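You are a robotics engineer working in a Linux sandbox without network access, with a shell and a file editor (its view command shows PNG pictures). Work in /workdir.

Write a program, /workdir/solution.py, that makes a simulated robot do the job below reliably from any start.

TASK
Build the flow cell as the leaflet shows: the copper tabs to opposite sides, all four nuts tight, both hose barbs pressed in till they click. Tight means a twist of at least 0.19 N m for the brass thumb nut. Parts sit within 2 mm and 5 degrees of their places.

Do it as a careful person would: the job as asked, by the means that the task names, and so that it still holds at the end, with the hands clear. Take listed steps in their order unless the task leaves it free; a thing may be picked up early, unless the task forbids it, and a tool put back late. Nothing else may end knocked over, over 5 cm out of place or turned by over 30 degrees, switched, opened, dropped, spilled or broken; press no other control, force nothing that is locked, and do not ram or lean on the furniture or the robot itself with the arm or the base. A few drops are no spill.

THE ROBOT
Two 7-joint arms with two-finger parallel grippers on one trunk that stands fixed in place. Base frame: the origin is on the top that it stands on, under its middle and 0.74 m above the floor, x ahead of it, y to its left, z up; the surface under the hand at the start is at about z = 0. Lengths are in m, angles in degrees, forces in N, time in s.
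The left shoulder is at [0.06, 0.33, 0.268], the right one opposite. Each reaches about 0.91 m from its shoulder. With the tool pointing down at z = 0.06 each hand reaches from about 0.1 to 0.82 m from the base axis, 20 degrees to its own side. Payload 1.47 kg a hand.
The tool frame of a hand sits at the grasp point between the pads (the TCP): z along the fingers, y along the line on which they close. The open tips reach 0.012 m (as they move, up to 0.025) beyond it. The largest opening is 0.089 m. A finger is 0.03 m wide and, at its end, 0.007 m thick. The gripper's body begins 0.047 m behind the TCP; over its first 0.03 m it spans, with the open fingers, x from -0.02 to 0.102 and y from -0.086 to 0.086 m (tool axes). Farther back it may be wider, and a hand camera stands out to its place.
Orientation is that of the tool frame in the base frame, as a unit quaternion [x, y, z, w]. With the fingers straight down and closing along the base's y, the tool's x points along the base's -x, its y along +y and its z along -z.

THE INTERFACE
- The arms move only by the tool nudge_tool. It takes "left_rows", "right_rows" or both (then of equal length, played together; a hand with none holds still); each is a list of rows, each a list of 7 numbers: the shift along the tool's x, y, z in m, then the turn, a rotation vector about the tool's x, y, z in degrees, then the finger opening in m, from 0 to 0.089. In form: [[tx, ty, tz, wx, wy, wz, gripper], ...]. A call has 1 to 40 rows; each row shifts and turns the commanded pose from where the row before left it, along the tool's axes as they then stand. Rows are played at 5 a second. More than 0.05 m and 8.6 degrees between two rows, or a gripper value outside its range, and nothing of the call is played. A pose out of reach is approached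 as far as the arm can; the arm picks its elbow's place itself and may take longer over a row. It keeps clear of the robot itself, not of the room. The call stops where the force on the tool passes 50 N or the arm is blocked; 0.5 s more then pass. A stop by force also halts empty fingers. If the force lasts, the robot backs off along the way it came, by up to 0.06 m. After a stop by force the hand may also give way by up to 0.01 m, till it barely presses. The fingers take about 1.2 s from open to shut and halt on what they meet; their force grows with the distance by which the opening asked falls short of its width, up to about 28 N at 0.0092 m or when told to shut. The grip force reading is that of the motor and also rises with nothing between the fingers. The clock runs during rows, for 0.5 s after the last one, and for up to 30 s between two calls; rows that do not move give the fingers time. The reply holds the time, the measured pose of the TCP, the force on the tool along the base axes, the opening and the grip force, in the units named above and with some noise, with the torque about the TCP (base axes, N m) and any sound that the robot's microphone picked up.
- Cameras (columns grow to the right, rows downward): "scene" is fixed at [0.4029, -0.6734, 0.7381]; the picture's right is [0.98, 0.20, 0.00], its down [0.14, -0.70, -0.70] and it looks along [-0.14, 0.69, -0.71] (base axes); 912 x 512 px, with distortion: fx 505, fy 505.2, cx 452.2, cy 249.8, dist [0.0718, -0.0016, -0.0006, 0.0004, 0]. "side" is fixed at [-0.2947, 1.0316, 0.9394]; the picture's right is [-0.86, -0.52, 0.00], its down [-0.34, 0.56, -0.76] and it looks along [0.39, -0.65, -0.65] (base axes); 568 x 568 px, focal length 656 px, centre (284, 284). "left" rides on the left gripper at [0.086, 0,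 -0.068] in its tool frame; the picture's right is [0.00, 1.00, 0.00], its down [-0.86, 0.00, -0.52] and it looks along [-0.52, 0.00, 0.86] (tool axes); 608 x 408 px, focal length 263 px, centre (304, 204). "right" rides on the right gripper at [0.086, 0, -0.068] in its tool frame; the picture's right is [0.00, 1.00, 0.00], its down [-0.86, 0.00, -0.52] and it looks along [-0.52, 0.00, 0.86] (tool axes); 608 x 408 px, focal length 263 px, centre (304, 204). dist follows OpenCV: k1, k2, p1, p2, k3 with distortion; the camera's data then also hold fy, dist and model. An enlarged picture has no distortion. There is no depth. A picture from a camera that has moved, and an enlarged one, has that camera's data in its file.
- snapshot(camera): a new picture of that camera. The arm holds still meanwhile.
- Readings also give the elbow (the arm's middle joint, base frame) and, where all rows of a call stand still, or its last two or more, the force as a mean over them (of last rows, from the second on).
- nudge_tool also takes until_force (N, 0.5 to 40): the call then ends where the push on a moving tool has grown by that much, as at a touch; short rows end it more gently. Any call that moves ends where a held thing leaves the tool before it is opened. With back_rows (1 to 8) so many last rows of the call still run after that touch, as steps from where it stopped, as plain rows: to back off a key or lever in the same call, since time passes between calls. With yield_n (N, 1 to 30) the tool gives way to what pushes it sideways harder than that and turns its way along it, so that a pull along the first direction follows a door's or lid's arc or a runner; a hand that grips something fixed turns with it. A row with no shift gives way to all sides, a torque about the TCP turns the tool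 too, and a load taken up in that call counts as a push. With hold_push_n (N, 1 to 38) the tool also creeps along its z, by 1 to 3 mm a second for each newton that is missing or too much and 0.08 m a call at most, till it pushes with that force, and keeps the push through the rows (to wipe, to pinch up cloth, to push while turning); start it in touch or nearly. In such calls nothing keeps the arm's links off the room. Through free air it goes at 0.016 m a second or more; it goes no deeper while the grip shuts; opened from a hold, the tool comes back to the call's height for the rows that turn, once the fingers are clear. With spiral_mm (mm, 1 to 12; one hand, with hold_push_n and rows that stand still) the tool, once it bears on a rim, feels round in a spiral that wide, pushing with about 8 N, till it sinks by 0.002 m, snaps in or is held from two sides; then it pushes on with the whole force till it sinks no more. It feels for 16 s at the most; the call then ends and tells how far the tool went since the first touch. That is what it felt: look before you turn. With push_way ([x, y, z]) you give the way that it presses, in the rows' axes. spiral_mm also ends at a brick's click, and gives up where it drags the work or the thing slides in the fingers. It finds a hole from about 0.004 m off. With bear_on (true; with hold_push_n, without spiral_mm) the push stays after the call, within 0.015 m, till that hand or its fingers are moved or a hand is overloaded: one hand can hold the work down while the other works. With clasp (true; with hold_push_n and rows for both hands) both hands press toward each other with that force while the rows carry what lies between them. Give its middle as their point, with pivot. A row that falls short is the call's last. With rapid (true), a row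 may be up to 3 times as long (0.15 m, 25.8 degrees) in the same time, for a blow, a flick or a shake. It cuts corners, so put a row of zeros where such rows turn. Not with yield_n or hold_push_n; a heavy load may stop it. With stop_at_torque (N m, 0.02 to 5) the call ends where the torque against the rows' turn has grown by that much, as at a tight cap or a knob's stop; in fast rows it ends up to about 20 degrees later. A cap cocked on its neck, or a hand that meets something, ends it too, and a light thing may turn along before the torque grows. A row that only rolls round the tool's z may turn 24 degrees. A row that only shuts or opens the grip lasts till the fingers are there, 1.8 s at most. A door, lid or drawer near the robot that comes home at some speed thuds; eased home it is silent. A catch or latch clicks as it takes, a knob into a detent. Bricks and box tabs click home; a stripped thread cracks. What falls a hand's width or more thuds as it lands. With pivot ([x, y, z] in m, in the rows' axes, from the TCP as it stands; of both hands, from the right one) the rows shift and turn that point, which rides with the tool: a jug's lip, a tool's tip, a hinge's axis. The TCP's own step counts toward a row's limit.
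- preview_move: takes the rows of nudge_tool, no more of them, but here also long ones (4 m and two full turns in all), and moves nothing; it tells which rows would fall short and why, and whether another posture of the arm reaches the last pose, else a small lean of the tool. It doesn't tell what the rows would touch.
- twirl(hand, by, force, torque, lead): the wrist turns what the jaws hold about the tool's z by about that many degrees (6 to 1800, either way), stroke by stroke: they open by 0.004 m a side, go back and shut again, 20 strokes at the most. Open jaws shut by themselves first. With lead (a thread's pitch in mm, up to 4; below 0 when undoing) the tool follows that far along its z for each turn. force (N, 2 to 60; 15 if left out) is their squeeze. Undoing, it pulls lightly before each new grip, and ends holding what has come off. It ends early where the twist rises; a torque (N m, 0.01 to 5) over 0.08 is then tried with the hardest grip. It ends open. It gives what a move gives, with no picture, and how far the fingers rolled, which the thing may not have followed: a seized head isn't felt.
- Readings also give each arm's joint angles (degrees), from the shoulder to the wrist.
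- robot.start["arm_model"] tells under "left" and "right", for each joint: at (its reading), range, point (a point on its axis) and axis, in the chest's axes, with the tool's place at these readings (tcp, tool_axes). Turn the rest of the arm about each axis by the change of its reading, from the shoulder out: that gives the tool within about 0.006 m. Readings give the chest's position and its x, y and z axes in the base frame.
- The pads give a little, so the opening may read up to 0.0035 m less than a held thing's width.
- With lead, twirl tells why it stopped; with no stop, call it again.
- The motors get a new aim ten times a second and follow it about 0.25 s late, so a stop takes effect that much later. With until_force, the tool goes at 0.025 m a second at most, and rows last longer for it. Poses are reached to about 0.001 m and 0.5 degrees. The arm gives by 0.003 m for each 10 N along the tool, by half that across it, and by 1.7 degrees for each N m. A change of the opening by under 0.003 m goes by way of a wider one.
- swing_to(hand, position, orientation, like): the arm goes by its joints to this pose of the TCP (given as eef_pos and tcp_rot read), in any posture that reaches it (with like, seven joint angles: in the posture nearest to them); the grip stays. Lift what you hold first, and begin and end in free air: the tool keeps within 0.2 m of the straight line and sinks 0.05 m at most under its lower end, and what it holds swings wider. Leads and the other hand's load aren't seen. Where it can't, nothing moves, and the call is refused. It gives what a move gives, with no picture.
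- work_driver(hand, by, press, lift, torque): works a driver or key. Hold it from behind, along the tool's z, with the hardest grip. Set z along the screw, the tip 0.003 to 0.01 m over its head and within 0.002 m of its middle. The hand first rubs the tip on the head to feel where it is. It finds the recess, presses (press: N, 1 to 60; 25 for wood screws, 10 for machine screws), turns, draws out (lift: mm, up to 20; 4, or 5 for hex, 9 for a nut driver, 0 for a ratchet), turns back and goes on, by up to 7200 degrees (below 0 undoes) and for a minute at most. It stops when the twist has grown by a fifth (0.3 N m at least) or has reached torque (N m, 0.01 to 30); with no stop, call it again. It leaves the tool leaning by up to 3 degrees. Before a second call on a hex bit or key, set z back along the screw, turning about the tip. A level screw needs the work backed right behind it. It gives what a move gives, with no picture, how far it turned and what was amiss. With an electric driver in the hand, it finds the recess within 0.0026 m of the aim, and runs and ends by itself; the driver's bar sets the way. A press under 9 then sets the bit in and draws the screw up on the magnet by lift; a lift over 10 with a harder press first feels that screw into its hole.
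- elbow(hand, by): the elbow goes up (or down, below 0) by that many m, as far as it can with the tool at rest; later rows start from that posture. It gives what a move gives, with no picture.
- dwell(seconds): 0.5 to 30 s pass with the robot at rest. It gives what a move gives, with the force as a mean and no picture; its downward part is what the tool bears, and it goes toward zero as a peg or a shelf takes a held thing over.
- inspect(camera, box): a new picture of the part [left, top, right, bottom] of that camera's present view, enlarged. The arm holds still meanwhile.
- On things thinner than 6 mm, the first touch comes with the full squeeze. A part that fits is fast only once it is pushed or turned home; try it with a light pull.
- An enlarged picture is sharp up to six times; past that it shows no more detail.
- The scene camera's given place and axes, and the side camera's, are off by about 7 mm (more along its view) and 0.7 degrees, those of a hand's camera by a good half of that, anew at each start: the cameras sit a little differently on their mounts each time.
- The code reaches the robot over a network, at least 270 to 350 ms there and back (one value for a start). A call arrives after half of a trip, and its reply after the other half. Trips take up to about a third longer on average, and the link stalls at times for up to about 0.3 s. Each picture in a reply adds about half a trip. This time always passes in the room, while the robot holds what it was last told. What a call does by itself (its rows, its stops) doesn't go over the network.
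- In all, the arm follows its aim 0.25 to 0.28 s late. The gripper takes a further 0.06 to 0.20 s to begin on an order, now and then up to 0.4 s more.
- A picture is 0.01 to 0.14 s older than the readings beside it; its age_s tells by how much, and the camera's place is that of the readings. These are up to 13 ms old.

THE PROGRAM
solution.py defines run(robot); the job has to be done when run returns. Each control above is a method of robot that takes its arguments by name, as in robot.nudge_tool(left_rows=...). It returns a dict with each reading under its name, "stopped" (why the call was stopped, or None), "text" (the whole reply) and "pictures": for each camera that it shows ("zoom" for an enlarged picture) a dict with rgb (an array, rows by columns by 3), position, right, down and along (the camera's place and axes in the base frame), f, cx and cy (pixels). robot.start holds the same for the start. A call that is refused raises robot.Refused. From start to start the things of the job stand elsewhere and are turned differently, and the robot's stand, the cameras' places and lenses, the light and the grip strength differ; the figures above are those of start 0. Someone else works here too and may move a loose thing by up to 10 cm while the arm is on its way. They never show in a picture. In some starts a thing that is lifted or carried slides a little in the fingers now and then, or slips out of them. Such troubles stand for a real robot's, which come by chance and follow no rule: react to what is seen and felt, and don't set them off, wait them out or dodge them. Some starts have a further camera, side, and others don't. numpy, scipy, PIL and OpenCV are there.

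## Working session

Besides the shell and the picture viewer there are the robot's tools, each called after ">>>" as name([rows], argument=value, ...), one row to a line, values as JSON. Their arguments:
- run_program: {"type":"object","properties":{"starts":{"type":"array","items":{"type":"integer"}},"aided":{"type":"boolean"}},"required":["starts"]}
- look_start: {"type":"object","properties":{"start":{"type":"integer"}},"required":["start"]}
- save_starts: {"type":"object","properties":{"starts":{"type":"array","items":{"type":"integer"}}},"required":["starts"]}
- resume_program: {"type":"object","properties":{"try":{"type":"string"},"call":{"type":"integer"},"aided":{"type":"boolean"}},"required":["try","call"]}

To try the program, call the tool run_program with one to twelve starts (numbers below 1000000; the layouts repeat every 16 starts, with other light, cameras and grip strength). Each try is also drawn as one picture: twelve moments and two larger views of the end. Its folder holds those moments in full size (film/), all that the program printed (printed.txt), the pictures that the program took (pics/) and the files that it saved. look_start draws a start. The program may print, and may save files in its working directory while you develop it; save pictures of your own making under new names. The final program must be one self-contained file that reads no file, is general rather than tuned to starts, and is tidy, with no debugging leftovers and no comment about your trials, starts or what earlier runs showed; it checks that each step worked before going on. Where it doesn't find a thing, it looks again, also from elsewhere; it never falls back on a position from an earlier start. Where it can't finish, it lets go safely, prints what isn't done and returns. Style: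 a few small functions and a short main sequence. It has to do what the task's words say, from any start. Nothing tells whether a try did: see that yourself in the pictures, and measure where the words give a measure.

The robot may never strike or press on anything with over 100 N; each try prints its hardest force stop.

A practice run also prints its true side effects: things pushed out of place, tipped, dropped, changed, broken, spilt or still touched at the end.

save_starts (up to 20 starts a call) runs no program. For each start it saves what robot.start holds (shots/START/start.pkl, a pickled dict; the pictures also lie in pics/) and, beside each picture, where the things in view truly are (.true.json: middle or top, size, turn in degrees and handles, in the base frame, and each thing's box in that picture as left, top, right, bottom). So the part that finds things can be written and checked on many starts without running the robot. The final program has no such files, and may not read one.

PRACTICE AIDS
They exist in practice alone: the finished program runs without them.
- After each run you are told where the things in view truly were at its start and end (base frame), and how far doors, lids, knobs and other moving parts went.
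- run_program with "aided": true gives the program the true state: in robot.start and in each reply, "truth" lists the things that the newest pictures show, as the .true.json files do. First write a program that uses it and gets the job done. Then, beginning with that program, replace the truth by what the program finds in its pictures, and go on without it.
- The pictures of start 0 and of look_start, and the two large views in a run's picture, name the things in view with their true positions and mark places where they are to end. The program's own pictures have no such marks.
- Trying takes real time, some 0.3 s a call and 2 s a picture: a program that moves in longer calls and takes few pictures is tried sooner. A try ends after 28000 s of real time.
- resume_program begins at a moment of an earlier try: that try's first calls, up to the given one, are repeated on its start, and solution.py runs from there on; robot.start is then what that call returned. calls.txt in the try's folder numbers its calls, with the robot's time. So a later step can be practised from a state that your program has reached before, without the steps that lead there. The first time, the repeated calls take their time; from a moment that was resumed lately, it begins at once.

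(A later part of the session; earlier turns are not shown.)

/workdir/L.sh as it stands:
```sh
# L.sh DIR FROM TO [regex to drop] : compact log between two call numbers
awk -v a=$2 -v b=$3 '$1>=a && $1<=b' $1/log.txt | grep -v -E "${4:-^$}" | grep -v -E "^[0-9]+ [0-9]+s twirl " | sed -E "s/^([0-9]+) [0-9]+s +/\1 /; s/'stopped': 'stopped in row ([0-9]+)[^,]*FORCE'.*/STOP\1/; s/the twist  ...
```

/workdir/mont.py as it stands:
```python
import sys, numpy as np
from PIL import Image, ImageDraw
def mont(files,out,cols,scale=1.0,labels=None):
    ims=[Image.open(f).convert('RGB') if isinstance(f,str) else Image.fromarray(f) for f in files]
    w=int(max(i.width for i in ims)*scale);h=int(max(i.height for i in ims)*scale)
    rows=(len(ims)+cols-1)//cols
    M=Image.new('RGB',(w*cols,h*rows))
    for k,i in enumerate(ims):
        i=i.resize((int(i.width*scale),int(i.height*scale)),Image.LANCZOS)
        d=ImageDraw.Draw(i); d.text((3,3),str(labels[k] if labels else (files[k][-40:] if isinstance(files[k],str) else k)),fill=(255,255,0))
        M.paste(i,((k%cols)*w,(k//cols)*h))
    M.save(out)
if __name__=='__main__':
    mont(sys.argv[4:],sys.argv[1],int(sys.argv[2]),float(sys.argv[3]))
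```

```bash
cd /workdir && cat src/dbg.py 2>/dev/null || cat dbg.py; cat build.py; cat dev.py; cat K.py; cat truth.py; ls
```

```text
import time as _time, pickle as _pickle, base64 as _b64
np.set_printoptions(precision=1,suppress=True,linewidth=220)
_S={'n':0,'t':0,'k':0}
def _f(x):
    if isinstance(x,Pose): return '(%.1f %.1f %.1f y%.1f t%.1f)'%(*(x.p*1e3),x.yaw,x.tilt)
    if isinstance(x,(float,np.floating)): return '%.3f'%x
    if isinstance(x,(list,tuple)): return '['+' '.join(map(_f,x))+']'
    return str(x)
def note(*a):
    with open('log.txt','a') as f: f.write('%d %.0fs '%(_S['n'],_S['t'])+' '.join(map(_f,a))+'\n')
def sketch(tag,view,things,covers=()):
    im=view.rgb.copy()
    for kind,pose in things:
        for u,v in view.project(pose.out(visible_edges(kind,pose,view,covers)[0]))+.5: im[int(v),int(u)]=(0,255,0)
    _S['k']+=1;cv2.imwrite('k%03d_%d_%s.jpg'%(_S['k'],_S['n'],tag.replace(' ','')),im[...,::-1])
def _plain(x):
    if isinstance(x,View): return ('V',cv2.imencode('.png',x.rgb)[1],_plain(x.told),_plain(x.lens.error),x.lens.tint,x.f,x.centre,_plain(x.fingers))
    if isinstance(x,Pose): return ('P',x.p,x.R)
    if isinstance(x,(list,tuple)): return [_plain(y) for y in x]
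    return x
def dump(tag,**kw):
    _pickle.dump({k:_plain(v) for k,v in kw.items()},open('d%04d_%s.pkl'%(_S['n'],tag.replace(' ','')),'wb'))
def keep(name,state):
    _pickle.dump(state,open('state_%d_%s.pkl'%(_S['n'],name),'wb'))
class Logged:
    def __init__(s,r): s._r=r;s.start=r.start;s.Refused=r.Refused
    def __getattr__(s,name):
        def call(**kw):
            _S['n']+=1
            with open('clock.txt','a') as f: f.write('%d %s %.2f %.2f %.2f\n'%(_S['n'],name,_S['t'],_time.time(),_time.process_time()))
            try: r=getattr(s._r,name)(**kw)
            except s._r.Refused as e: note('  REFUSED',name,str(e)[:300]);raise
            _S['t']=r.get('time',_S['t'])
            if r.get('truth') and name in('snapshot','inspect'):
                import json
                with open('truth.txt','a') as f: f.write(json.dumps([_S['n'],r['truth']])+'\n')
            if name in('snapshot','inspect','preview_move'): return r
            h=kw.get('hand') or ('left' if 'left_rows' in kw else 'right' if 'right_rows' in kw else _S.get('h','left'));_S['h']=h
            opts={k:v for k,v in kw.items() if k not in('left_rows','right_rows','hand','position','orientation','like')}
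            extra={k:(str(v).replace('the force on the tool changed by as much as was asked','FORCE').split('; the commanded')[0] if k=='stopped' else v) for k,v in r.items() if not k.startswith(('left_','right_','chest')) and k not in('text','truth','pictures','time') and 'allow' not in k and v is not None}
            note('   ',h[0],name[:5],len(kw.get(h+'_rows',())),opts or '',Pose(r[h+'_eef_pos'],Rotation.from_quat(r[h+'_tcp_rot']).as_matrix()),'F',np.array(r[h+'_ft_force']),'w%.1f/%.0f'%(r[h+'_gripper_width']*1e3,r[h+'_gripper_force']),'J',np.round(r[h+'_joint angles']).astype(int).tolist() if name=='swing_to' or len(kw.get(h+'_rows',()))>4 else '',extra or '',r['text'][-500:] if name=='twirl' and 0 else '')
            return r
        return call

def fixstart(robot):
    """After a resume robot.start is only a reply: add what the true start holds."""
    st=dict(robot.start);robot.start=st
    for h in('left','right'):
        r=robot._r.snapshot(camera=h);st['pictures']=dict(st.get('pictures') or {},**r['pictures'])
    if 'left_eef_pos' not in st: st.update({k:v for k,v in robot._r.dwell(seconds=.5).items() if k!='pictures'});_S['n']+=1
    st.setdefault('arm_model',{h:dict(point=[[.06,y,0]],range=[[-175.0, 175.0], [-116.0, 118.0], [-175.0, 175.0], [-3.0, 181.0], [-175.0, 175.0], [-95.0, 178.0], [-175.0, 175.0]]) for h,y in(('left',.33),('right',-.33))});_S['n']+=2
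import sys,glob,re
parts=[open(f).read().rstrip('\n')+'\n' for f in sorted(glob.glob('/workdir/src/[a-z]_*.py'))]
s='\n\n'.join(parts)
if sys.argv[1:]==['final']:
    s=''.join(l for l in s.splitlines(True) if not l.rstrip().endswith('#D'))
else:
    s+='\n\n'+open('/workdir/dbg.py').read()
    for f in sys.argv[1:]: s+='\n'+open(f).read()
compile(s,'solution.py','exec')
open('/workdir/solution.py','w').write(s)
import glob,json,os
for _f in sorted(glob.glob('/workdir/src/[a-f]_*.py')): exec(compile(open(_f).read(),_f,'exec'))
from ortho import load
from mont import mont
np.set_printoptions(precision=2,suppress=True,linewidth=200)
def draw(view,things,covers=(),scale=1,crop=None):
    im=cv2.resize(view.rgb,None,fx=scale,fy=scale,interpolation=cv2.INTER_CUBIC)
    for kind,pose in things:
        e=visible_edges(kind,pose,view,covers)
        for u,v in (view.project(pose.out(e[0]))+.5)*scale: im[int(v),int(u)]=(0,255,0)
    if crop: h,w=im.shape[:2]; im=im[h//2-crop:h//2+crop,w//2-crop:w//2+crop]
    return im
def show(p): return '%s yaw %.2f tilt %.2f'%(p.p*1000,p.yaw,p.tilt)
import pickle
def views_of(s):
    d=glob.glob(f'/workdir/runs/02[01]_start{s}/survey.pkl')[0];lens={'left':Lens(),'right':Lens()};out=[]
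    for name,yaw,y,rgb,p,R,f,c,hp,hR,w in pickle.load(open(d,'rb')):
        v=View(dict(right=R[:,0],down=R[:,1],along=R[:,2],position=p,f=f,cx=c[0]+.5,cy=c[1]+.5,rgb=rgb),lens[name],[(Pose(hp,hR),fingers(w))])
        v.name,v.yaw,v.y=name,yaw,y;out.append(v)
    return out
def tinted(s):
    vs=views_of(s)
    for name in('left','right'):
        own=[v for v in vs if v.name==name]
        own[0].lens.tint=np.median(np.concatenate([v.bench_samples() for v in own]),0)[:2]
    return vs
K={'curre':'collector','graph':'graphite','gaske':'gasket','membr':'membrane','insul':'insulator','end p':'end plate','sprin':'washer','brass':'nut'}
def _rich(x):
    if isinstance(x,tuple) and x[0]=='P': return Pose(x[1],x[2])
    if isinstance(x,tuple) and x[0]=='V':
        _,png,told,err,tint,f,c,fing=x;told=_rich(told);l=Lens();l.error=_rich(err);l.tint=tint;R=told.R
        return View(dict(right=R[:,0],down=R[:,1],along=R[:,2],position=told.p,f=f,cx=c[0]+.5,cy=c[1]+.5,rgb=cv2.imdecode(png,-1)),l,_rich(fing))
    if isinstance(x,list): return [_rich(y) for y in x]
    return x
def undump(f): return {k:_rich(v) for k,v in pickle.load(open(f,'rb')).items()}
def note(*a): pass
def sketch(*a): pass
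def dump(*a,**k): pass
import re
_st=pickle.load(open('/workdir/shots/0/start.pkl','rb'))
_c=_st['pictures']['left'];MOUNT=Pose(_st['left_eef_pos'],Rotation.from_quat(_st['left_tcp_rot']).as_matrix()).inverse()@View(_c,Lens()).told
def survey_of(d,k=0):
    """views of the k-th survey in a run"""
    walls=sorted({int(l.split()[0]) for l in open(d+'/log.txt') if ' wall ' in l})
    calls={int(l.split()[0]):l.split()[-1] for l in open(d+'/calls.txt') if l.split()[0].isdigit()}
    pics=[f for f in sorted(glob.glob(d+'/pics/*.png'),key=lambda f:int(os.path.basename(f).split('_')[0])) if '/000_' not in f]
    shots=[n for n in sorted(calls) if calls[n] in('snapshot','inspect')]
    assert len(shots)==len(pics),(len(shots),len(pics))
    end=walls[k];mine=[(n,f) for n,f in zip(shots,pics) if n<=end][-14:]
    while any('zoom' in f for n,f in mine): mine=mine[1:]
    lens={'left':Lens(),'right':Lens()};out=[]
    for n,f in mine:
        name='left' if 'left' in f else 'right';v=View(load(f),lens[name]);v.name=name;v.n=n
        v.fingers=[(v.told@MOUNT.inverse(),fingers(OPEN))];out.append(v)
    for name in lens:
        lens[name].tint=np.median(np.concatenate([v.bench_samples() for v in out if v.name==name]),0)[:2]
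    return out
def flat(views,grid):
    a=b=0
    for v in views: w=v.trust(grid)[...,None]**3;a=a+w*sample(v.rgb,v.project(grid));b=b+w
    return (a/(b+1e-9)).astype('u1')[::-1,::-1]
# K.py DIR cols scale n1 n2 a-b ... : montage of sketches by call number
import sys,glob,os
from mont import mont
d,cols,scale,*ns=sys.argv[1:];fs=[]
for n in ns:
    a,b=(n.split('-')*2)[:2]
    fs+=[f for f in sorted(glob.glob(f'runs/{d}/k*.jpg')) if int(a)<=int(os.path.basename(f).split('_')[1])<=int(b)]
mont(fs,'v/a.png',int(cols),float(scale))
import json,glob,pickle,sys
def truth(s):
    out=[]
    for f in sorted(glob.glob(f'shots/{s}/pics/*.true.json')):
        for t in json.load(open(f))['things']:
            if not any(o['name']==t['name'] and o.get('centre')==t.get('centre') for o in out): out.append(t)
    return sorted(out,key=lambda t:t['name'])
if __name__=='__main__':
  for s in sys.argv[1:]:
    d=pickle.load(open(f'shots/{s}/start.pkl','rb'))
    print('==',s,'L',d['left_eef_pos'],d['left_tcp_rot'],'R',d['right_eef_pos'],d['right_tcp_rot'],'chest',d['chest position'],d['arm_model']['left']['point'][0],d['arm_model']['right']['point'][0])
    last=None
    for t in truth(s):
        if t['name']!=last: print('\n ' if last else ' ',t['name'][:10],end=': ')
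        last=t['name']
        print(t.get('centre'),int(t.get('yaw',0)),('T%s'%t.get('tilt')) if t.get('tilt') else '',end='; ')
    print()
K.py
L.sh
ba0.py
build.py
dbg.py
dev.py
ed.py
exp1.py
exp2.py
exp3.py
exp4.py
kin.py
kin0.py
lg.sh
lib0.py
mock.py
mont.py
ortho.py
pics
runs
short.sh
shots
smoke.py
smoke.sh
solution.py
src
src_v1
src_v2
src_v3
start0
t.py
t10.py
t11.py
t12.py
t2.py
t3.py
t4.py
t5.py
t6.py
t7.py
t8.py
t9.py
t9b.py
truth.py
v
```

```bash
cd /workdir && W=220 sh L.sh runs/025_start29 900 1150 | head -220
```

```text
900 r nudge 26 (310.2 -3.5 146.4 y169.7 t0.3) F [-0.3 -0.9 0.2] w13.8/28 J [-35 58 101 132 -59 77 -74] 
901 mark (310.1 -19.4 63.1 y89.5 t0.0) 0.867
901 cell barb (15.4 -1.8 110.9 y-99.9 t0.8) 0.796 world (312.1 -4.1 110.9 y-10.3 t0.8) moved 1.548
902 r nudge 3 {uf6} (308.5 -1.9 129.8 y169.7 t0.3) F [-0.6 -0.4 0.3] w13.8/28 
903 mark (310.0 -19.5 63.1 y89.5 t0.0) 0.885
903 cell barb (17.0 -0.4 94.3 y-99.9 t0.4) 0.835 world (310.6 -2.4 94.3 y-10.4 t0.4) moved 0.232
904 r nudge 2 (308.8 -1.9 127.4 y169.7 t0.3) F [ 0.1 -0.1 0.2] w13.8/28 
905 r nudge 9 {uf8} (308.6 -2.0 119.3 y169.7 t0.5) F [1.2 2. 1.1] w13.8/28 J [-34 59 97 133 -62 74 -72] 
905 entry (17.1 -0.6 83.8 y-99.9 t0.2)
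906 r nudge 10 {uf8} (309.3 -0.8 114.9 y169.7 t0.2) F [0.1 0.4 0.9] w13.8/27 J [-33 59 96 133 -63 74 -72] {STOP10
906 seated (18.1 -0.7 79.4 y-99.9 t0.1) True
907 r nudge 2 (309.2 -0.9 114.8 y169.7 t0.2) F [0.4 0. 0.4] w20.0/0 
908 r nudge 4 (309.0 -0.1 128.7 y169.7 t0.2) F [ 0.6 -0.3 -0.2] w20.0/0 
909 r nudge 2 (308.8 -1.8 170.4 y169.7 t0.3) F [ 0.4 0.4 -0.5] w20.0/0 
910 mark (309.5 -19.5 63.1 y89.5 t0.0) 0.921
910 cell barb (17.7 0.1 80.4 y-100.0 t0.0) 0.733 world (309.6 -1.8 80.4 y-10.5 t0.0) moved 0.699
910 excess -0.102
910 ==== barb (530.0 -285.0 0.0 y0.0 t0.0)
912 r nudge 11 (450.5 -256.7 165.5 y159.9 t10.9) F [ 0.8 0.2 -0.4] w88.8/0 J [-80 70 111 140 -72 85 -96] 
913 sighted barb [(515.0 -280.0 13.0 y0.0 t0.0) (535.0 -287.5 0.0 y0.0 t0.0) (552.5 -125.0 0.0 y0.0 t0.0)]
915 r elbow 0 {'by': 0.2} (450.7 -256.2 165.8 y160.0 t10.8) F [ 0.3 0.4 -0.6] w88.8/0 {'right hand out of reach, approached as far as the arm can': 'row 1'} 
917 r nudge 38 (475.3 -351.7 180.8 y-119.9 t10.9) F [-0.7 0.5 1.1] w88.8/0 J [-148 12 142 137 3 48 112] 
918 sighted barb [(527.5 -285.0 0.0 y0.0 t0.0) (687.5 -212.5 13.0 y0.0 t0.0) (517.5 -305.0 13.0 y0.0 t0.0)]
919 measured [[(528.8 -286.3 9.9 y62.4 t14.6) 0.557 washer] [(528.5 -285.2 0.4 y-4.3 t0.0) 0.784 barb]]
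919 plan right 0.000 (0.0 0.0 36.0 y-105.0 t0.0) 0.014 True (528.5 -285.2 36.3 y-109.3 t0.0)
921 r nudge 6 (529.9 -286.4 108.8 y-109.4 t0.2) F [-0.7 -0.9 -0.4] w24.0/0 J [-139 -12 144 126 10 45 107] 
922 hover (528.4 -285.5 0.7 y-4.3 t0.3) 0.778
923 r nudge 3 (528.9 -286.4 58.1 y-109.5 t0.2) F [ 0.1 -0.5 -0.8] w24.0/0 
924 r nudge 6 {uf4} (529.2 -285.3 42.2 y-109.5 t0.2) F [-0.2 0.5 0.2] w24.0/0 J [-142 -21 148 128 20 36 101] 
925 r nudge 7 {uf4} (528.4 -284.4 37.0 y-109.5 t0.2) F [ 0.7 0.5 -0.6] w24.0/0 J [-142 -22 148 128 20 35 100] 
925 early 0.665
926 r nudge 2 (528.4 -284.4 37.2 y-109.5 t0.4) F [ 0.2 -0.4 0.1] w14.0/28 
927 r nudge 4 (528.7 -284.6 47.0 y-109.5 t0.4) F [0.7 0.2 0.1] w14.0/28 
928 r nudge 2 (529.3 -284.6 76.5 y-109.4 t0.3) F [ 0. 0.6 -0.8] w14.0/28 
930 r nudge 33 (308.4 -36.6 149.1 y124.7 t0.4) F [-0.6 -1.1 -0.1] w14.0/28 J [-97 12 147 141 -8 49 -69] 
931 mark (309.9 -19.1 63.2 y89.6 t0.0) 0.814
931 cell barb (-18.4 1.1 112.3 y140.1 t0.3) 0.769 world (308.7 -37.4 112.3 y-130.3 t0.3) moved 1.676
932 r nudge 3 {uf6} (309.8 -35.3 133.1 y124.7 t0.4) F [-0.2 -0.1 -0.4] w14.0/28 
933 mark (310.0 -19.2 63.0 y89.5 t0.0) 0.819
933 cell barb (-16.8 0.1 96.3 y140.1 t1.2) 0.701 world (309.8 -35.9 96.3 y-130.4 t1.2) moved 0.429
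934 r nudge 2 (309.7 -36.1 129.4 y124.7 t0.4) F [ 0.4 -0.6 0.1] w14.0/28 
935 r nudge 10 {uf8} (310.0 -35.7 125.3 y124.7 t0.4) F [-0.4 -0.6 1.4] w14.0/28 J [-96 8 145 143 -6 44 -70] {STOP9
935 entry (-17.2 -0.1 88.5 y140.1 t0.0)
936 r nudge 32 (310.5 -35.1 124.8 y124.7 t0.4) F [-1.1 0.4 7.9] w14.0/28 J [-94 8 144 143 -6 44 -70] 
936 rubbed (-16.4 -0.7 88.0 y140.1 t0.3)
937 r nudge 2 {uf6} (309.3 -36.9 130.8 y124.7 t0.3) F [-0.2 0.1 -0.4] w14.0/28 
938 mark (310.0 -19.0 62.8 y89.5 t0.0) 0.833
938 cell barb (-18.3 0.8 94.0 y140.0 t0.3) 0.764 world (309.1 -37.4 94.0 y-130.5 t0.3) moved 0.331
939 r nudge 2 (309.3 -36.6 128.7 y124.7 t0.4) F [ 0.1 0.3 -1. ] w14.0/28 
940 r nudge 9 {uf8} (310.1 -36.2 125.3 y124.7 t0.4) F [0.4 0.4 0.7] w14.0/28 J [-94 8 143 143 -7 44 -70] {STOP7
940 entry (-17.5 -0.0 88.5 y140.0 t0.2)
941 r nudge 37 (310.7 -33.3 125.0 y124.8 t0.3) F [-0.2 -0.4 9.4] w14.0/28 J [-92 8 142 142 -8 44 -69] 
941 rubbed (-14.8 -0.9 88.2 y140.1 t0.5)
942 r nudge 2 {uf6} (310.0 -35.8 128.7 y124.8 t0.5) F [0. 0.1 0.9] w14.0/28 
943 mark (309.8 -19.2 63.0 y89.5 t0.0) 0.834
943 cell barb (-17.3 -0.3 91.9 y140.0 t0.7) 0.758 world (310.0 -36.5 91.9 y-130.4 t0.7) moved 0.321
944 r nudge 2 (308.8 -35.3 127.2 y124.8 t0.8) F [-0.8 -0.2 -0.1] w14.0/28 
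945 r nudge 9 {uf8} (309.6 -35.5 125.5 y124.7 t0.8) F [ 0.2 -0.3 0.5] w14.0/28 J [-91 8 141 142 -7 45 -69] {STOP8
945 entry (-17.3 0.1 88.7 y139.9 t0.4)
946 r nudge 40 (310.1 -33.8 124.9 y124.8 t0.4) F [1.4 0.4 9.3] w14.0/28 J [-89 9 139 143 -8 44 -69] 
947 r nudge 4 (310.2 -33.9 125.0 y124.9 t0.3) F [0.2 0.7 7.1] w14.0/27 
947 rubbed (-15.1 -0.6 88.2 y140.1 t0.5)
947 TROUBLE putting in the barb it does not go in
948 r nudge 2 (310.4 -33.9 125.0 y124.9 t0.3) F [ 0.4 -0.6 7.1] w14.0/28 
949 r nudge 3 (309.0 -36.3 131.2 y124.9 t0.4) F [ 0.8 -0.2 0.7] w14.0/28 
950 r nudge 3 (307.9 -36.7 146.9 y124.9 t0.4) F [0.4 0. 0.1] w14.0/28 
950 set down 3.463 (120.4 69.5 36.6 y-14.7 t0.5)
952 r nudge 21 (121.9 69.3 74.7 y-14.8 t0.5) F [-0.4 -0.1 -0.4] w14.0/28 J [-71 -3 153 142 2 34 94] 
953 r nudge 11 {uf4} (119.4 69.4 39.4 y-14.9 t0.5) F [ 0.3 -0.1 1.1] w14.0/27 J [-71 -10 153 143 9 28 90] 
954 r nudge 7 {uf4} (119.7 69.9 37.0 y-14.9 t0.5) F [ 0.3 -0.7 0.4] w14.0/28 J [-71 -10 154 143 9 28 90] {STOP4
955 r nudge 2 (119.7 69.8 36.9 y-14.9 t0.5) F [-0.4 0.5 0. ] w20.0/0 
956 r nudge 4 (119.6 70.1 50.5 y-14.9 t0.5) F [ 0.7 -0.2 -0.2] w20.0/0 
957 r nudge 2 (119.6 68.7 91.6 y-14.9 t0.5) F [-0.5 -0.3 0.4] w20.0/0 
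957 ==== barb (119.3 70.4 0.2 y89.8 t0.1)
959 r nudge 6 (196.2 42.1 167.1 y-19.8 t10.9) F [ 0.2 0. -0.2] w88.9/0 J [-70 12 136 138 3 52 84] 
960 sighted barb [(124.3 67.9 0.0 y0.0 t0.0) (-40.7 170.4 0.0 y0.0 t0.0) (144.3 62.9 13.0 y0.0 t0.0)]
963 r nudge 11 (187.3 121.3 166.2 y40.2 t10.6) F [-1.2 -0.2 -0.2] w88.9/0 J [-69 -14 137 113 16 67 21] 
964 sighted barb [(121.8 70.4 0.0 y0.0 t0.0) (-23.2 -89.6 13.0 y0.0 t0.0) (266.8 62.9 0.0 y0.0 t0.0)]
965 measured [[(119.3 70.5 10.0 y-53.8 t16.0) 0.542 washer] [(120.3 69.7 -0.0 y131.3 t0.0) 0.772 barb]]
965 plan right 0.000 (0.0 0.0 36.0 y30.0 t0.0) 0.014 True (120.3 69.7 36.0 y161.3 t0.0)
967 r nudge 19 (119.7 69.9 110.8 y161.5 t0.1) F [0.1 0.5 0.3] w23.9/0 J [-54 3 135 140 -2 42 -78] 
968 hover (120.3 69.7 0.5 y131.3 t0.3) 0.791
969 r nudge 3 (121.0 69.9 58.2 y161.4 t0.1) F [-0.5 0.5 0.6] w23.9/0 
970 r nudge 6 {uf4} (120.6 69.9 40.9 y161.5 t0.1) F [ 0.4 -0.6 -0.6] w23.9/0 J [-54 -12 137 142 16 30 -92] 
971 r nudge 6 {uf4} (121.2 69.4 36.6 y161.5 t0.1) F [0. 0.2 0.7] w23.9/0 J [-55 -13 138 142 18 29 -93] 
971 early 0.645
972 r nudge 2 (121.2 69.4 36.5 y161.5 t0.1) F [ 0.1 0.1 -0.7] w14.3/27 
973 r nudge 4 (121.4 69.7 46.5 y161.5 t0.2) F [ 0.2 0.2 -0.4] w14.3/28 
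974 r nudge 2 (122.0 70.2 75.7 y161.5 t0.1) F [-0.3 0.8 0.7] w14.3/28 
976 r nudge 14 (309.0 -37.4 148.8 y79.3 t0.3) F [-0.1 -0.1 -0.1] w14.3/28 J [-77 16 128 141 -17 50 -16] 
977 mark (310.1 -18.9 63.0 y89.6 t0.0) 0.912
977 cell barb (-19.0 1.0 112.3 y-40.4 t0.3) 0.777 world (309.0 -37.9 112.3 y49.1 t0.3) moved 1.484
978 r nudge 3 {uf6} (309.5 -36.3 131.4 y79.4 t0.2) F [-0.4 -0.2 -0.6] w14.3/28 
979 mark (310.0 -18.9 62.9 y89.6 t0.0) 0.916
979 cell barb (-17.4 0.5 94.9 y-39.2 t1.3) 0.723 world (309.4 -36.3 94.9 y50.4 t1.3) moved 0.570
980 r nudge 2 (309.6 -36.4 127.8 y78.6 t0.2) F [-0.4 -0.2 1.1] w14.3/28 
981 r nudge 9 {uf8} (310.2 -35.2 124.7 y78.6 t0.4) F [ 0.6 -0.2 0.5] w14.3/28 J [-77 11 127 143 -13 44 -19] {STOP9
981 entry (-16.2 -0.4 88.2 y-40.1 t0.2)
982 r nudge 31 (311.0 -34.6 124.5 y78.7 t0.3) F [-0.1 0. 8.1] w14.3/28 J [-76 12 126 143 -13 44 -19] 
982 rubbed (-15.6 -1.1 88.0 y-40.0 t0.3)
983 r nudge 2 {uf6} (309.5 -36.6 130.1 y78.6 t0.2) F [-0.5 -0.1 0.6] w14.3/28 
984 mark (310.0 -18.9 63.2 y89.6 t0.0) 0.908
984 cell barb (-18.0 0.6 93.6 y-40.2 t1.1) 0.702 world (309.3 -36.8 93.6 y49.4 t1.1) moved 0.292
985 r nudge 2 (309.4 -36.2 127.8 y78.7 t0.2) F [ 1.3 1. -0.1] w14.3/28 
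986 r nudge 9 {uf8} (309.4 -35.8 124.3 y78.8 t0.3) F [0.5 0.6 1.3] w14.3/28 J [-76 12 125 143 -14 44 -18] {STOP8
986 entry (-17.0 0.7 87.8 y-39.9 t0.3)
987 r nudge 36 (312.5 -34.4 124.4 y78.8 t0.2) F [-0.2 1.2 8.2] w14.3/28 J [-74 11 124 142 -14 45 -19] 
987 rubbed (-15.7 -2.4 87.9 y-39.9 t0.0)
988 r nudge 2 {uf6} (310.2 -37.6 130.5 y78.8 t0.3) F [-0.2 -0.3 -0.2] w14.3/28 
989 mark (310.2 -19.0 63.0 y89.6 t0.0) 0.904
989 cell barb (-19.2 0.1 94.0 y-39.9 t0.7) 0.720 world (309.9 -38.2 94.0 y49.7 t0.7) moved 0.211
990 r nudge 2 (309.3 -36.8 127.5 y78.7 t0.3) F [-0.5 0.3 1.3] w14.3/28 
991 r nudge 9 {uf8} (310.7 -35.0 124.7 y78.7 t0.4) F [0.1 0.1 1.6] w14.3/28 J [-73 12 123 142 -14 45 -18] {STOP8
991 entry (-16.7 -0.4 88.2 y-40.0 t0.1)
992 r nudge 40 (310.4 -33.8 123.9 y78.6 t0.1) F [-0.5 0.3 8.7] w14.3/28 J [-72 12 122 142 -15 45 -18] 
993 r nudge 3 (310.6 -34.3 123.6 y78.6 t0.0) F [-0.3 0.7 8.4] w14.3/28 
993 rubbed (-15.8 -0.2 87.1 y-40.1 t0.3)
993 TROUBLE putting in the barb it does not go in
994 r nudge 2 (310.6 -34.6 123.6 y78.6 t0.0) F [ 0.3 -0.3 8.1] w14.3/28 
995 r nudge 4 (309.5 -36.5 129.9 y78.6 t0.4) F [0.4 0.1 1.2] w14.3/28 
996 r nudge 3 (309.1 -36.8 148.9 y78.6 t0.4) F [-0.1 -0.6 0.1] w14.3/28 
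996 set down 3.550 (419.6 -470.5 36.3 y-120.9 t0.3)
998 r nudge 28 (419.6 -471.0 76.7 y-120.9 t0.4) F [0.6 0.1 0.2] w14.3/28 J [-135 1 113 146 -1 34 100] 
999 r nudge 11 {uf4} (418.8 -470.3 37.3 y-120.9 t0.4) F [ 0.6 -0.3 0.5] w14.3/28 J [-142 -12 124 146 22 29 84] 
1000 r nudge 6 {uf4} (418.8 -470.2 36.1 y-120.9 t0.6) F [-1.1 0.4 1.4] w14.3/28 J [-143 -13 124 145 22 30 83] {STOP5
1001 r nudge 2 (418.8 -470.2 36.1 y-120.9 t0.6) F [-1.1 0.3 0.2] w20.0/0 
1002 r nudge 4 (418.9 -470.4 49.4 y-120.9 t0.6) F [-0.5 0.4 0.8] w20.0/0 
1003 r nudge 2 (419.1 -469.5 90.2 y-120.9 t0.6) F [ 0.5 0.4 -1. ] w20.0/0 
1003 ==== barb (419.0 -469.6 -0.4 y-150.0 t0.5)
1005 r nudge 6 (376.1 -541.4 167.2 y-120.1 t10.8) F [-0.8 -0.3 0.1] w88.8/0 J [-149 31 113 140 -21 56 101] 
1006 sighted barb [(411.6 -482.2 13.0 y0.0 t0.0) (421.6 -464.7 0.0 y0.0 t0.0) (379.1 -409.7 0.0 y0.0 t0.0)]
1009 r nudge 14 (475.3 -537.2 180.4 y-39.9 t10.7) F [ 0. -1.1 0. ] w88.8/0 J [-96 37 82 110 -33 78 38] 
1010 sighted barb [(419.1 -469.7 0.0 y0.0 t0.0) (409.1 -487.2 13.0 y0.0 t0.0) (434.1 -484.7 13.0 y0.0 t0.0)]
1011 measured [[(420.5 -469.3 10.2 y168.6 t13.1) 0.593 washer] [(419.7 -469.4 0.1 y109.0 t0.0) 0.767 barb]]
1011 plan right 0.000 (0.0 0.0 36.0 y105.0 t0.0) 0.014 True (419.7 -469.4 36.1 y-146.0 t0.0)
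1013 r nudge 17 (419.7 -469.4 110.2 y-146.2 t0.0) F [ 0.6 0.3 -1.2] w24.5/0 J [-135 12 113 144 -17 43 138] 
1014 hover (419.3 -469.6 0.3 y109.0 t0.3) 0.787
1015 r nudge 3 (419.7 -468.6 61.6 y-146.2 t0.0) F [ 0.7 0.3 -0.3] w24.5/0 
1016 r nudge 6 {uf4} (419.9 -469.4 40.9 y-146.0 t0.0) F [ 0. 0.7 -0.7] w24.5/0 J [-136 -13 118 146 24 30 107] 
1017 r nudge 6 {uf4} (420.1 -468.7 36.6 y-146.0 t0.0) F [ 0.2 0.2 -0.7] w24.5/0 J [-137 -14 119 146 26 30 106] 
1017 early 0.496
1018 r nudge 2 (420.1 -468.6 36.6 y-146.0 t0.0) F [ 0.7 -0.3 0.9] w14.2/28 
1019 r nudge 4 (420.0 -468.6 45.5 y-146.0 t0.0) F [ 0.1 -0.1 0.4] w14.2/28 
1020 r nudge 2 (419.6 -469.7 75.9 y-146.0 t0.0) F [0.2 0.8 0.3] w14.2/28 
1022 r nudge 34 (309.3 -37.1 148.1 y94.6 t0.3) F [ 0. 0. -0.6] w14.2/28 J [-53 36 108 139 -40 60 -14] 
1023 mark (309.9 -18.8 63.1 y89.6 t0.0) 0.916
1023 cell barb (-18.3 0.7 111.6 y-99.9 t0.8) 0.783 world (309.1 -37.1 111.6 y-10.3 t0.8) moved 1.014
1024 r nudge 3 {uf6} (309.1 -35.9 130.8 y94.6 t0.3) F [-1.5 0.2 -0.8] w14.2/28 
1025 mark (309.9 -19.0 63.0 y89.6 t0.0) 0.877
1025 cell barb (-16.6 1.0 94.3 y-99.9 t1.3) 0.769 world (308.7 -35.6 94.3 y-10.4 t1.3) moved 0.425
1026 r nudge 2 (309.2 -35.6 128.3 y94.6 t0.3) F [ 0. -0.9 0.3] w14.2/28 
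1027 r nudge 9 {uf8} (310.3 -35.6 124.8 y94.6 t0.3) F [0.4 0.1 1.4] w14.2/28 J [-50 34 102 141 -41 55 -14] {STOP9
1027 entry (-16.3 -0.1 88.4 y-99.9 t0.2)
1028 r nudge 32 (310.8 -35.0 124.4 y94.6 t0.8) F [-0.9 0.7 9.1] w14.2/28 J [-50 34 102 141 -42 54 -14] 
1028 rubbed (-15.4 -0.8 88.0 y-99.9 t0.5)
1029 r nudge 2 {uf6} (309.3 -37.8 130.0 y94.6 t0.5) F [-0.2 0.4 0.1] w14.2/28 
1030 mark (310.0 -18.9 63.0 y89.6 t0.0) 0.919
1030 cell barb (-18.5 0.8 93.6 y-99.0 t1.0) 0.717 world (309.1 -37.4 93.6 y-9.4 t1.0) moved 0.155
1031 r nudge 2 (309.7 -36.6 127.4 y93.5 t0.5) F [ 0.3 0. -0.4] w14.2/28 
1032 r nudge 9 {uf8} (309.7 -35.5 124.8 y93.6 t0.5) F [-0.2 -0.2 1.1] w14.2/28 J [-50 34 102 141 -41 55 -12] {STOP8
1032 entry (-16.2 0.4 88.4 y-100.0 t0.0)
1033 r nudge 37 (311.0 -35.0 124.1 y93.7 t0.8) F [-1. -0.2 9. ] w14.2/28 J [-50 34 102 141 -42 54 -13] 
1033 rubbed (-15.5 -1.0 87.7 y-99.9 t0.4)
1034 r nudge 2 {uf6} (309.7 -37.1 129.6 y93.6 t0.6) F [ 0.5 -0.3 -0.5] w14.2/28 
1035 mark (310.1 -18.9 63.1 y89.6 t0.0) 0.923
1035 cell barb (-18.1 0.2 93.2 y-100.0 t1.5) 0.736 world (309.8 -37.0 93.2 y-10.5 t1.5) moved 0.378
1036 r nudge 2 (310.2 -36.4 127.5 y93.5 t0.5) F [0.6 0. 0.1] w14.2/28 
1037 r nudge 9 {uf8} (310.2 -35.7 124.4 y93.6 t0.5) F [ 0.5 -0.4 2.1] w14.2/28 J [-50 34 102 141 -41 55 -13] {STOP8
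1037 entry (-16.8 -0.3 88.0 y-100.0 t0.1)
1038 r nudge 40 (310.0 -35.3 124.1 y93.5 t0.9) F [1.2 0. 8.8] w14.2/28 J [-51 34 102 141 -42 54 -12] 
1039 r nudge 3 (310.0 -35.0 124.2 y93.5 t0.8) F [-0.1 -1.3 9.7] w14.2/27 
1039 rubbed (-15.9 -0.2 87.8 y-100.1 t0.2)
1039 TROUBLE putting in the barb it does not go in
1040 r nudge 2 (309.9 -34.7 124.2 y93.5 t0.8) F [ 0.8 -1.1 9.1] w14.2/28 
1041 r nudge 3 (309.3 -37.1 130.3 y93.6 t0.6) F [-0.4 0.8 -0.4] w14.2/28 
1042 r nudge 3 (308.7 -36.8 148.0 y93.6 t0.6) F [-0.4 0.9 0.1] w14.2/28 
1042 set down 3.553 (419.9 -470.0 36.2 y44.0 t0.6)
1044 r nudge 16 (422.4 -470.0 78.6 y44.3 t0.6) F [ 0.3 -0.5 -0.4] w14.2/28 J [-111 50 91 140 -62 61 -21] 
1045 r nudge 11 {uf4} (420.2 -469.8 37.9 y43.9 t0.6) F [-0.1 -0.3 -0.1] w14.2/28 J [-106 52 83 141 -68 57 -18] 
1046 r nudge 6 {uf4} (420.3 -469.7 36.3 y43.9 t0.7) F [-0.1 0.4 0.6] w14.2/28 J [-106 52 83 141 -68 56 -18] {STOP5
1047 r nudge 2 (420.1 -471.0 36.4 y43.9 t0.7) F [0.1 0. 0.3] w20.2/0 
1048 r nudge 4 (420.1 -470.3 50.2 y43.9 t0.7) F [-0.7 0.5 -0.1] w20.2/0 
1049 r nudge 2 (420.0 -469.8 90.7 y43.9 t0.8) F [0.2 0.1 0.5] w20.2/0 
1049 ==== barb (420.5 -469.6 -0.1 y-60.1 t0.1)
1051 r nudge 6 (485.0 -416.8 165.2 y39.9 t11.0) F [ 0.3 -0.2 -1.1] w88.9/0 J [-87 38 91 120 -45 78 -15] 
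1052 sighted barb [(432.9 -459.6 13.0 y0.0 t0.0) (415.4 -472.1 0.0 y0.0 t0.0) (537.9 -552.1 0.0 y0.0 t0.0)]
1055 r nudge 13 (496.6 -513.0 179.3 y-39.8 t10.8) F [0.6 0.1 0.1] w88.9/0 J [-87 31 74 108 -26 75 36] 
1056 sighted barb [(422.9 -469.6 0.0 y0.0 t0.0) (537.9 -552.1 0.0 y0.0 t0.0) (437.9 -454.6 13.0 y0.0 t0.0)]
1057 measured [[(423.0 -468.4 10.8 y-142.5 t18.1) 0.551 washer] [(421.3 -468.8 -0.0 y31.3 t0.0) 0.774 barb]]
1057 plan right 0.000 (0.0 0.0 36.0 y60.0 t0.0) 0.014 True (421.3 -468.8 36.0 y91.3 t0.0)
1059 r nudge 20 (421.0 -467.6 112.6 y91.5 t0.2) F [ 1.6 -0.5 0.2] w24.6/0 J [-112 56 99 138 -60 70 -68] 
1060 hover (421.4 -468.6 0.5 y31.3 t0.4) 0.844
1061 r nudge 3 (421.5 -467.1 61.9 y91.5 t0.2) F [-0.3 0.6 -1.1] w24.6/0 
1062 r nudge 6 {uf4} (421.4 -469.1 41.0 y91.5 t0.2) F [ 0.1 0.8 -0.2] w24.6/0 J [-106 57 85 140 -70 62 -65] 
1063 r nudge 7 {uf4} (421.5 -469.0 36.1 y91.5 t0.2) F [-0.8 0.2 -0.9] w24.6/0 J [-106 57 84 140 -71 62 -64] 
1063 early 0.149
1064 r nudge 2 (421.5 -469.0 36.1 y91.5 t0.2) F [-0.8 -0.8 -0.3] w14.3/28 
1065 r nudge 4 (421.4 -469.1 45.4 y91.5 t0.2) F [-0.3 -0.5 -0.5] w14.3/28 
1066 r nudge 2 (422.0 -470.1 75.0 y91.5 t0.2) F [ 0.3 0. -0.2] w14.3/28 
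1068 r nudge 16 (312.2 -36.0 146.9 y109.4 t0.1) F [-0.3 1.2 0. ] w14.3/28 J [-53 34 106 139 -39 59 -30] 
1069 mark (310.0 -19.1 62.9 y89.6 t0.0) 0.858
1069 cell barb (-18.0 -2.4 110.8 y-40.1 t0.4) 0.710 world (312.3 -37.1 110.8 y49.4 t0.4) moved 1.243
1070 r nudge 3 {uf6} (311.3 -34.9 130.1 y109.4 t0.1) F [-0.4 0.3 0.5] w14.3/28 
1071 mark (309.9 -18.9 63.0 y89.5 t0.0) 0.879
1071 cell barb (-16.7 -1.6 94.0 y-38.9 t0.5) 0.720 world (311.4 -35.6 94.0 y50.6 t0.5) moved 0.392
1072 r nudge 2 (310.3 -34.4 127.5 y108.4 t0.1) F [-0.4 0. -0.4] w14.3/27 
1073 r nudge 9 {uf8} (310.0 -34.0 124.1 y108.4 t0.1) F [-0.5 -0.1 3.4] w14.3/28 J [-50 32 102 140 -40 55 -28] {STOP8
1073 entry (-15.9 -0.3 88.0 y-39.9 t0.0)
1074 r nudge 31 (310.2 -33.7 123.6 y108.0 t0.3) F [ 0.4 -1.5 9.2] w14.3/28 J [-49 32 102 140 -40 55 -28] 
1074 rubbed (-15.7 -0.6 87.5 y-40.3 t0.3)
1075 r nudge 2 {uf6} (309.5 -35.8 129.8 y108.0 t0.5) F [-0.2 0.6 -0.4] w14.3/28 
1076 mark (309.9 -18.8 62.9 y89.6 t0.0) 0.908
1076 cell barb (-17.9 -0.1 93.7 y-40.3 t0.8) 0.699 world (309.9 -36.7 93.7 y49.3 t0.8) moved 0.342
1077 r nudge 2 (309.3 -34.9 127.3 y108.0 t0.5) F [-0.2 -0.9 0.1] w14.3/28 
1078 r nudge 9 {uf8} (309.7 -34.9 124.2 y108.4 t0.3) F [-0.1 -0.4 1.9] w14.3/28 J [-50 32 102 140 -40 55 -28] {STOP9
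1078 entry (-16.9 -0.5 88.1 y-39.9 t0.3)
1079 r nudge 36 (310.6 -33.1 123.5 y108.3 t0.2) F [-0.5 0.9 8.7] w13.8/28 J [-49 32 101 140 -40 55 -28] 
1079 rubbed (-15.0 -1.2 87.4 y-39.9 t0.3)
1080 r nudge 2 {uf6} (308.5 -35.3 129.9 y108.3 t0.6) F [-0.1 0.5 -0.5] w13.8/28 
1081 mark (309.8 -19.0 62.9 y89.5 t0.0) 0.889
```

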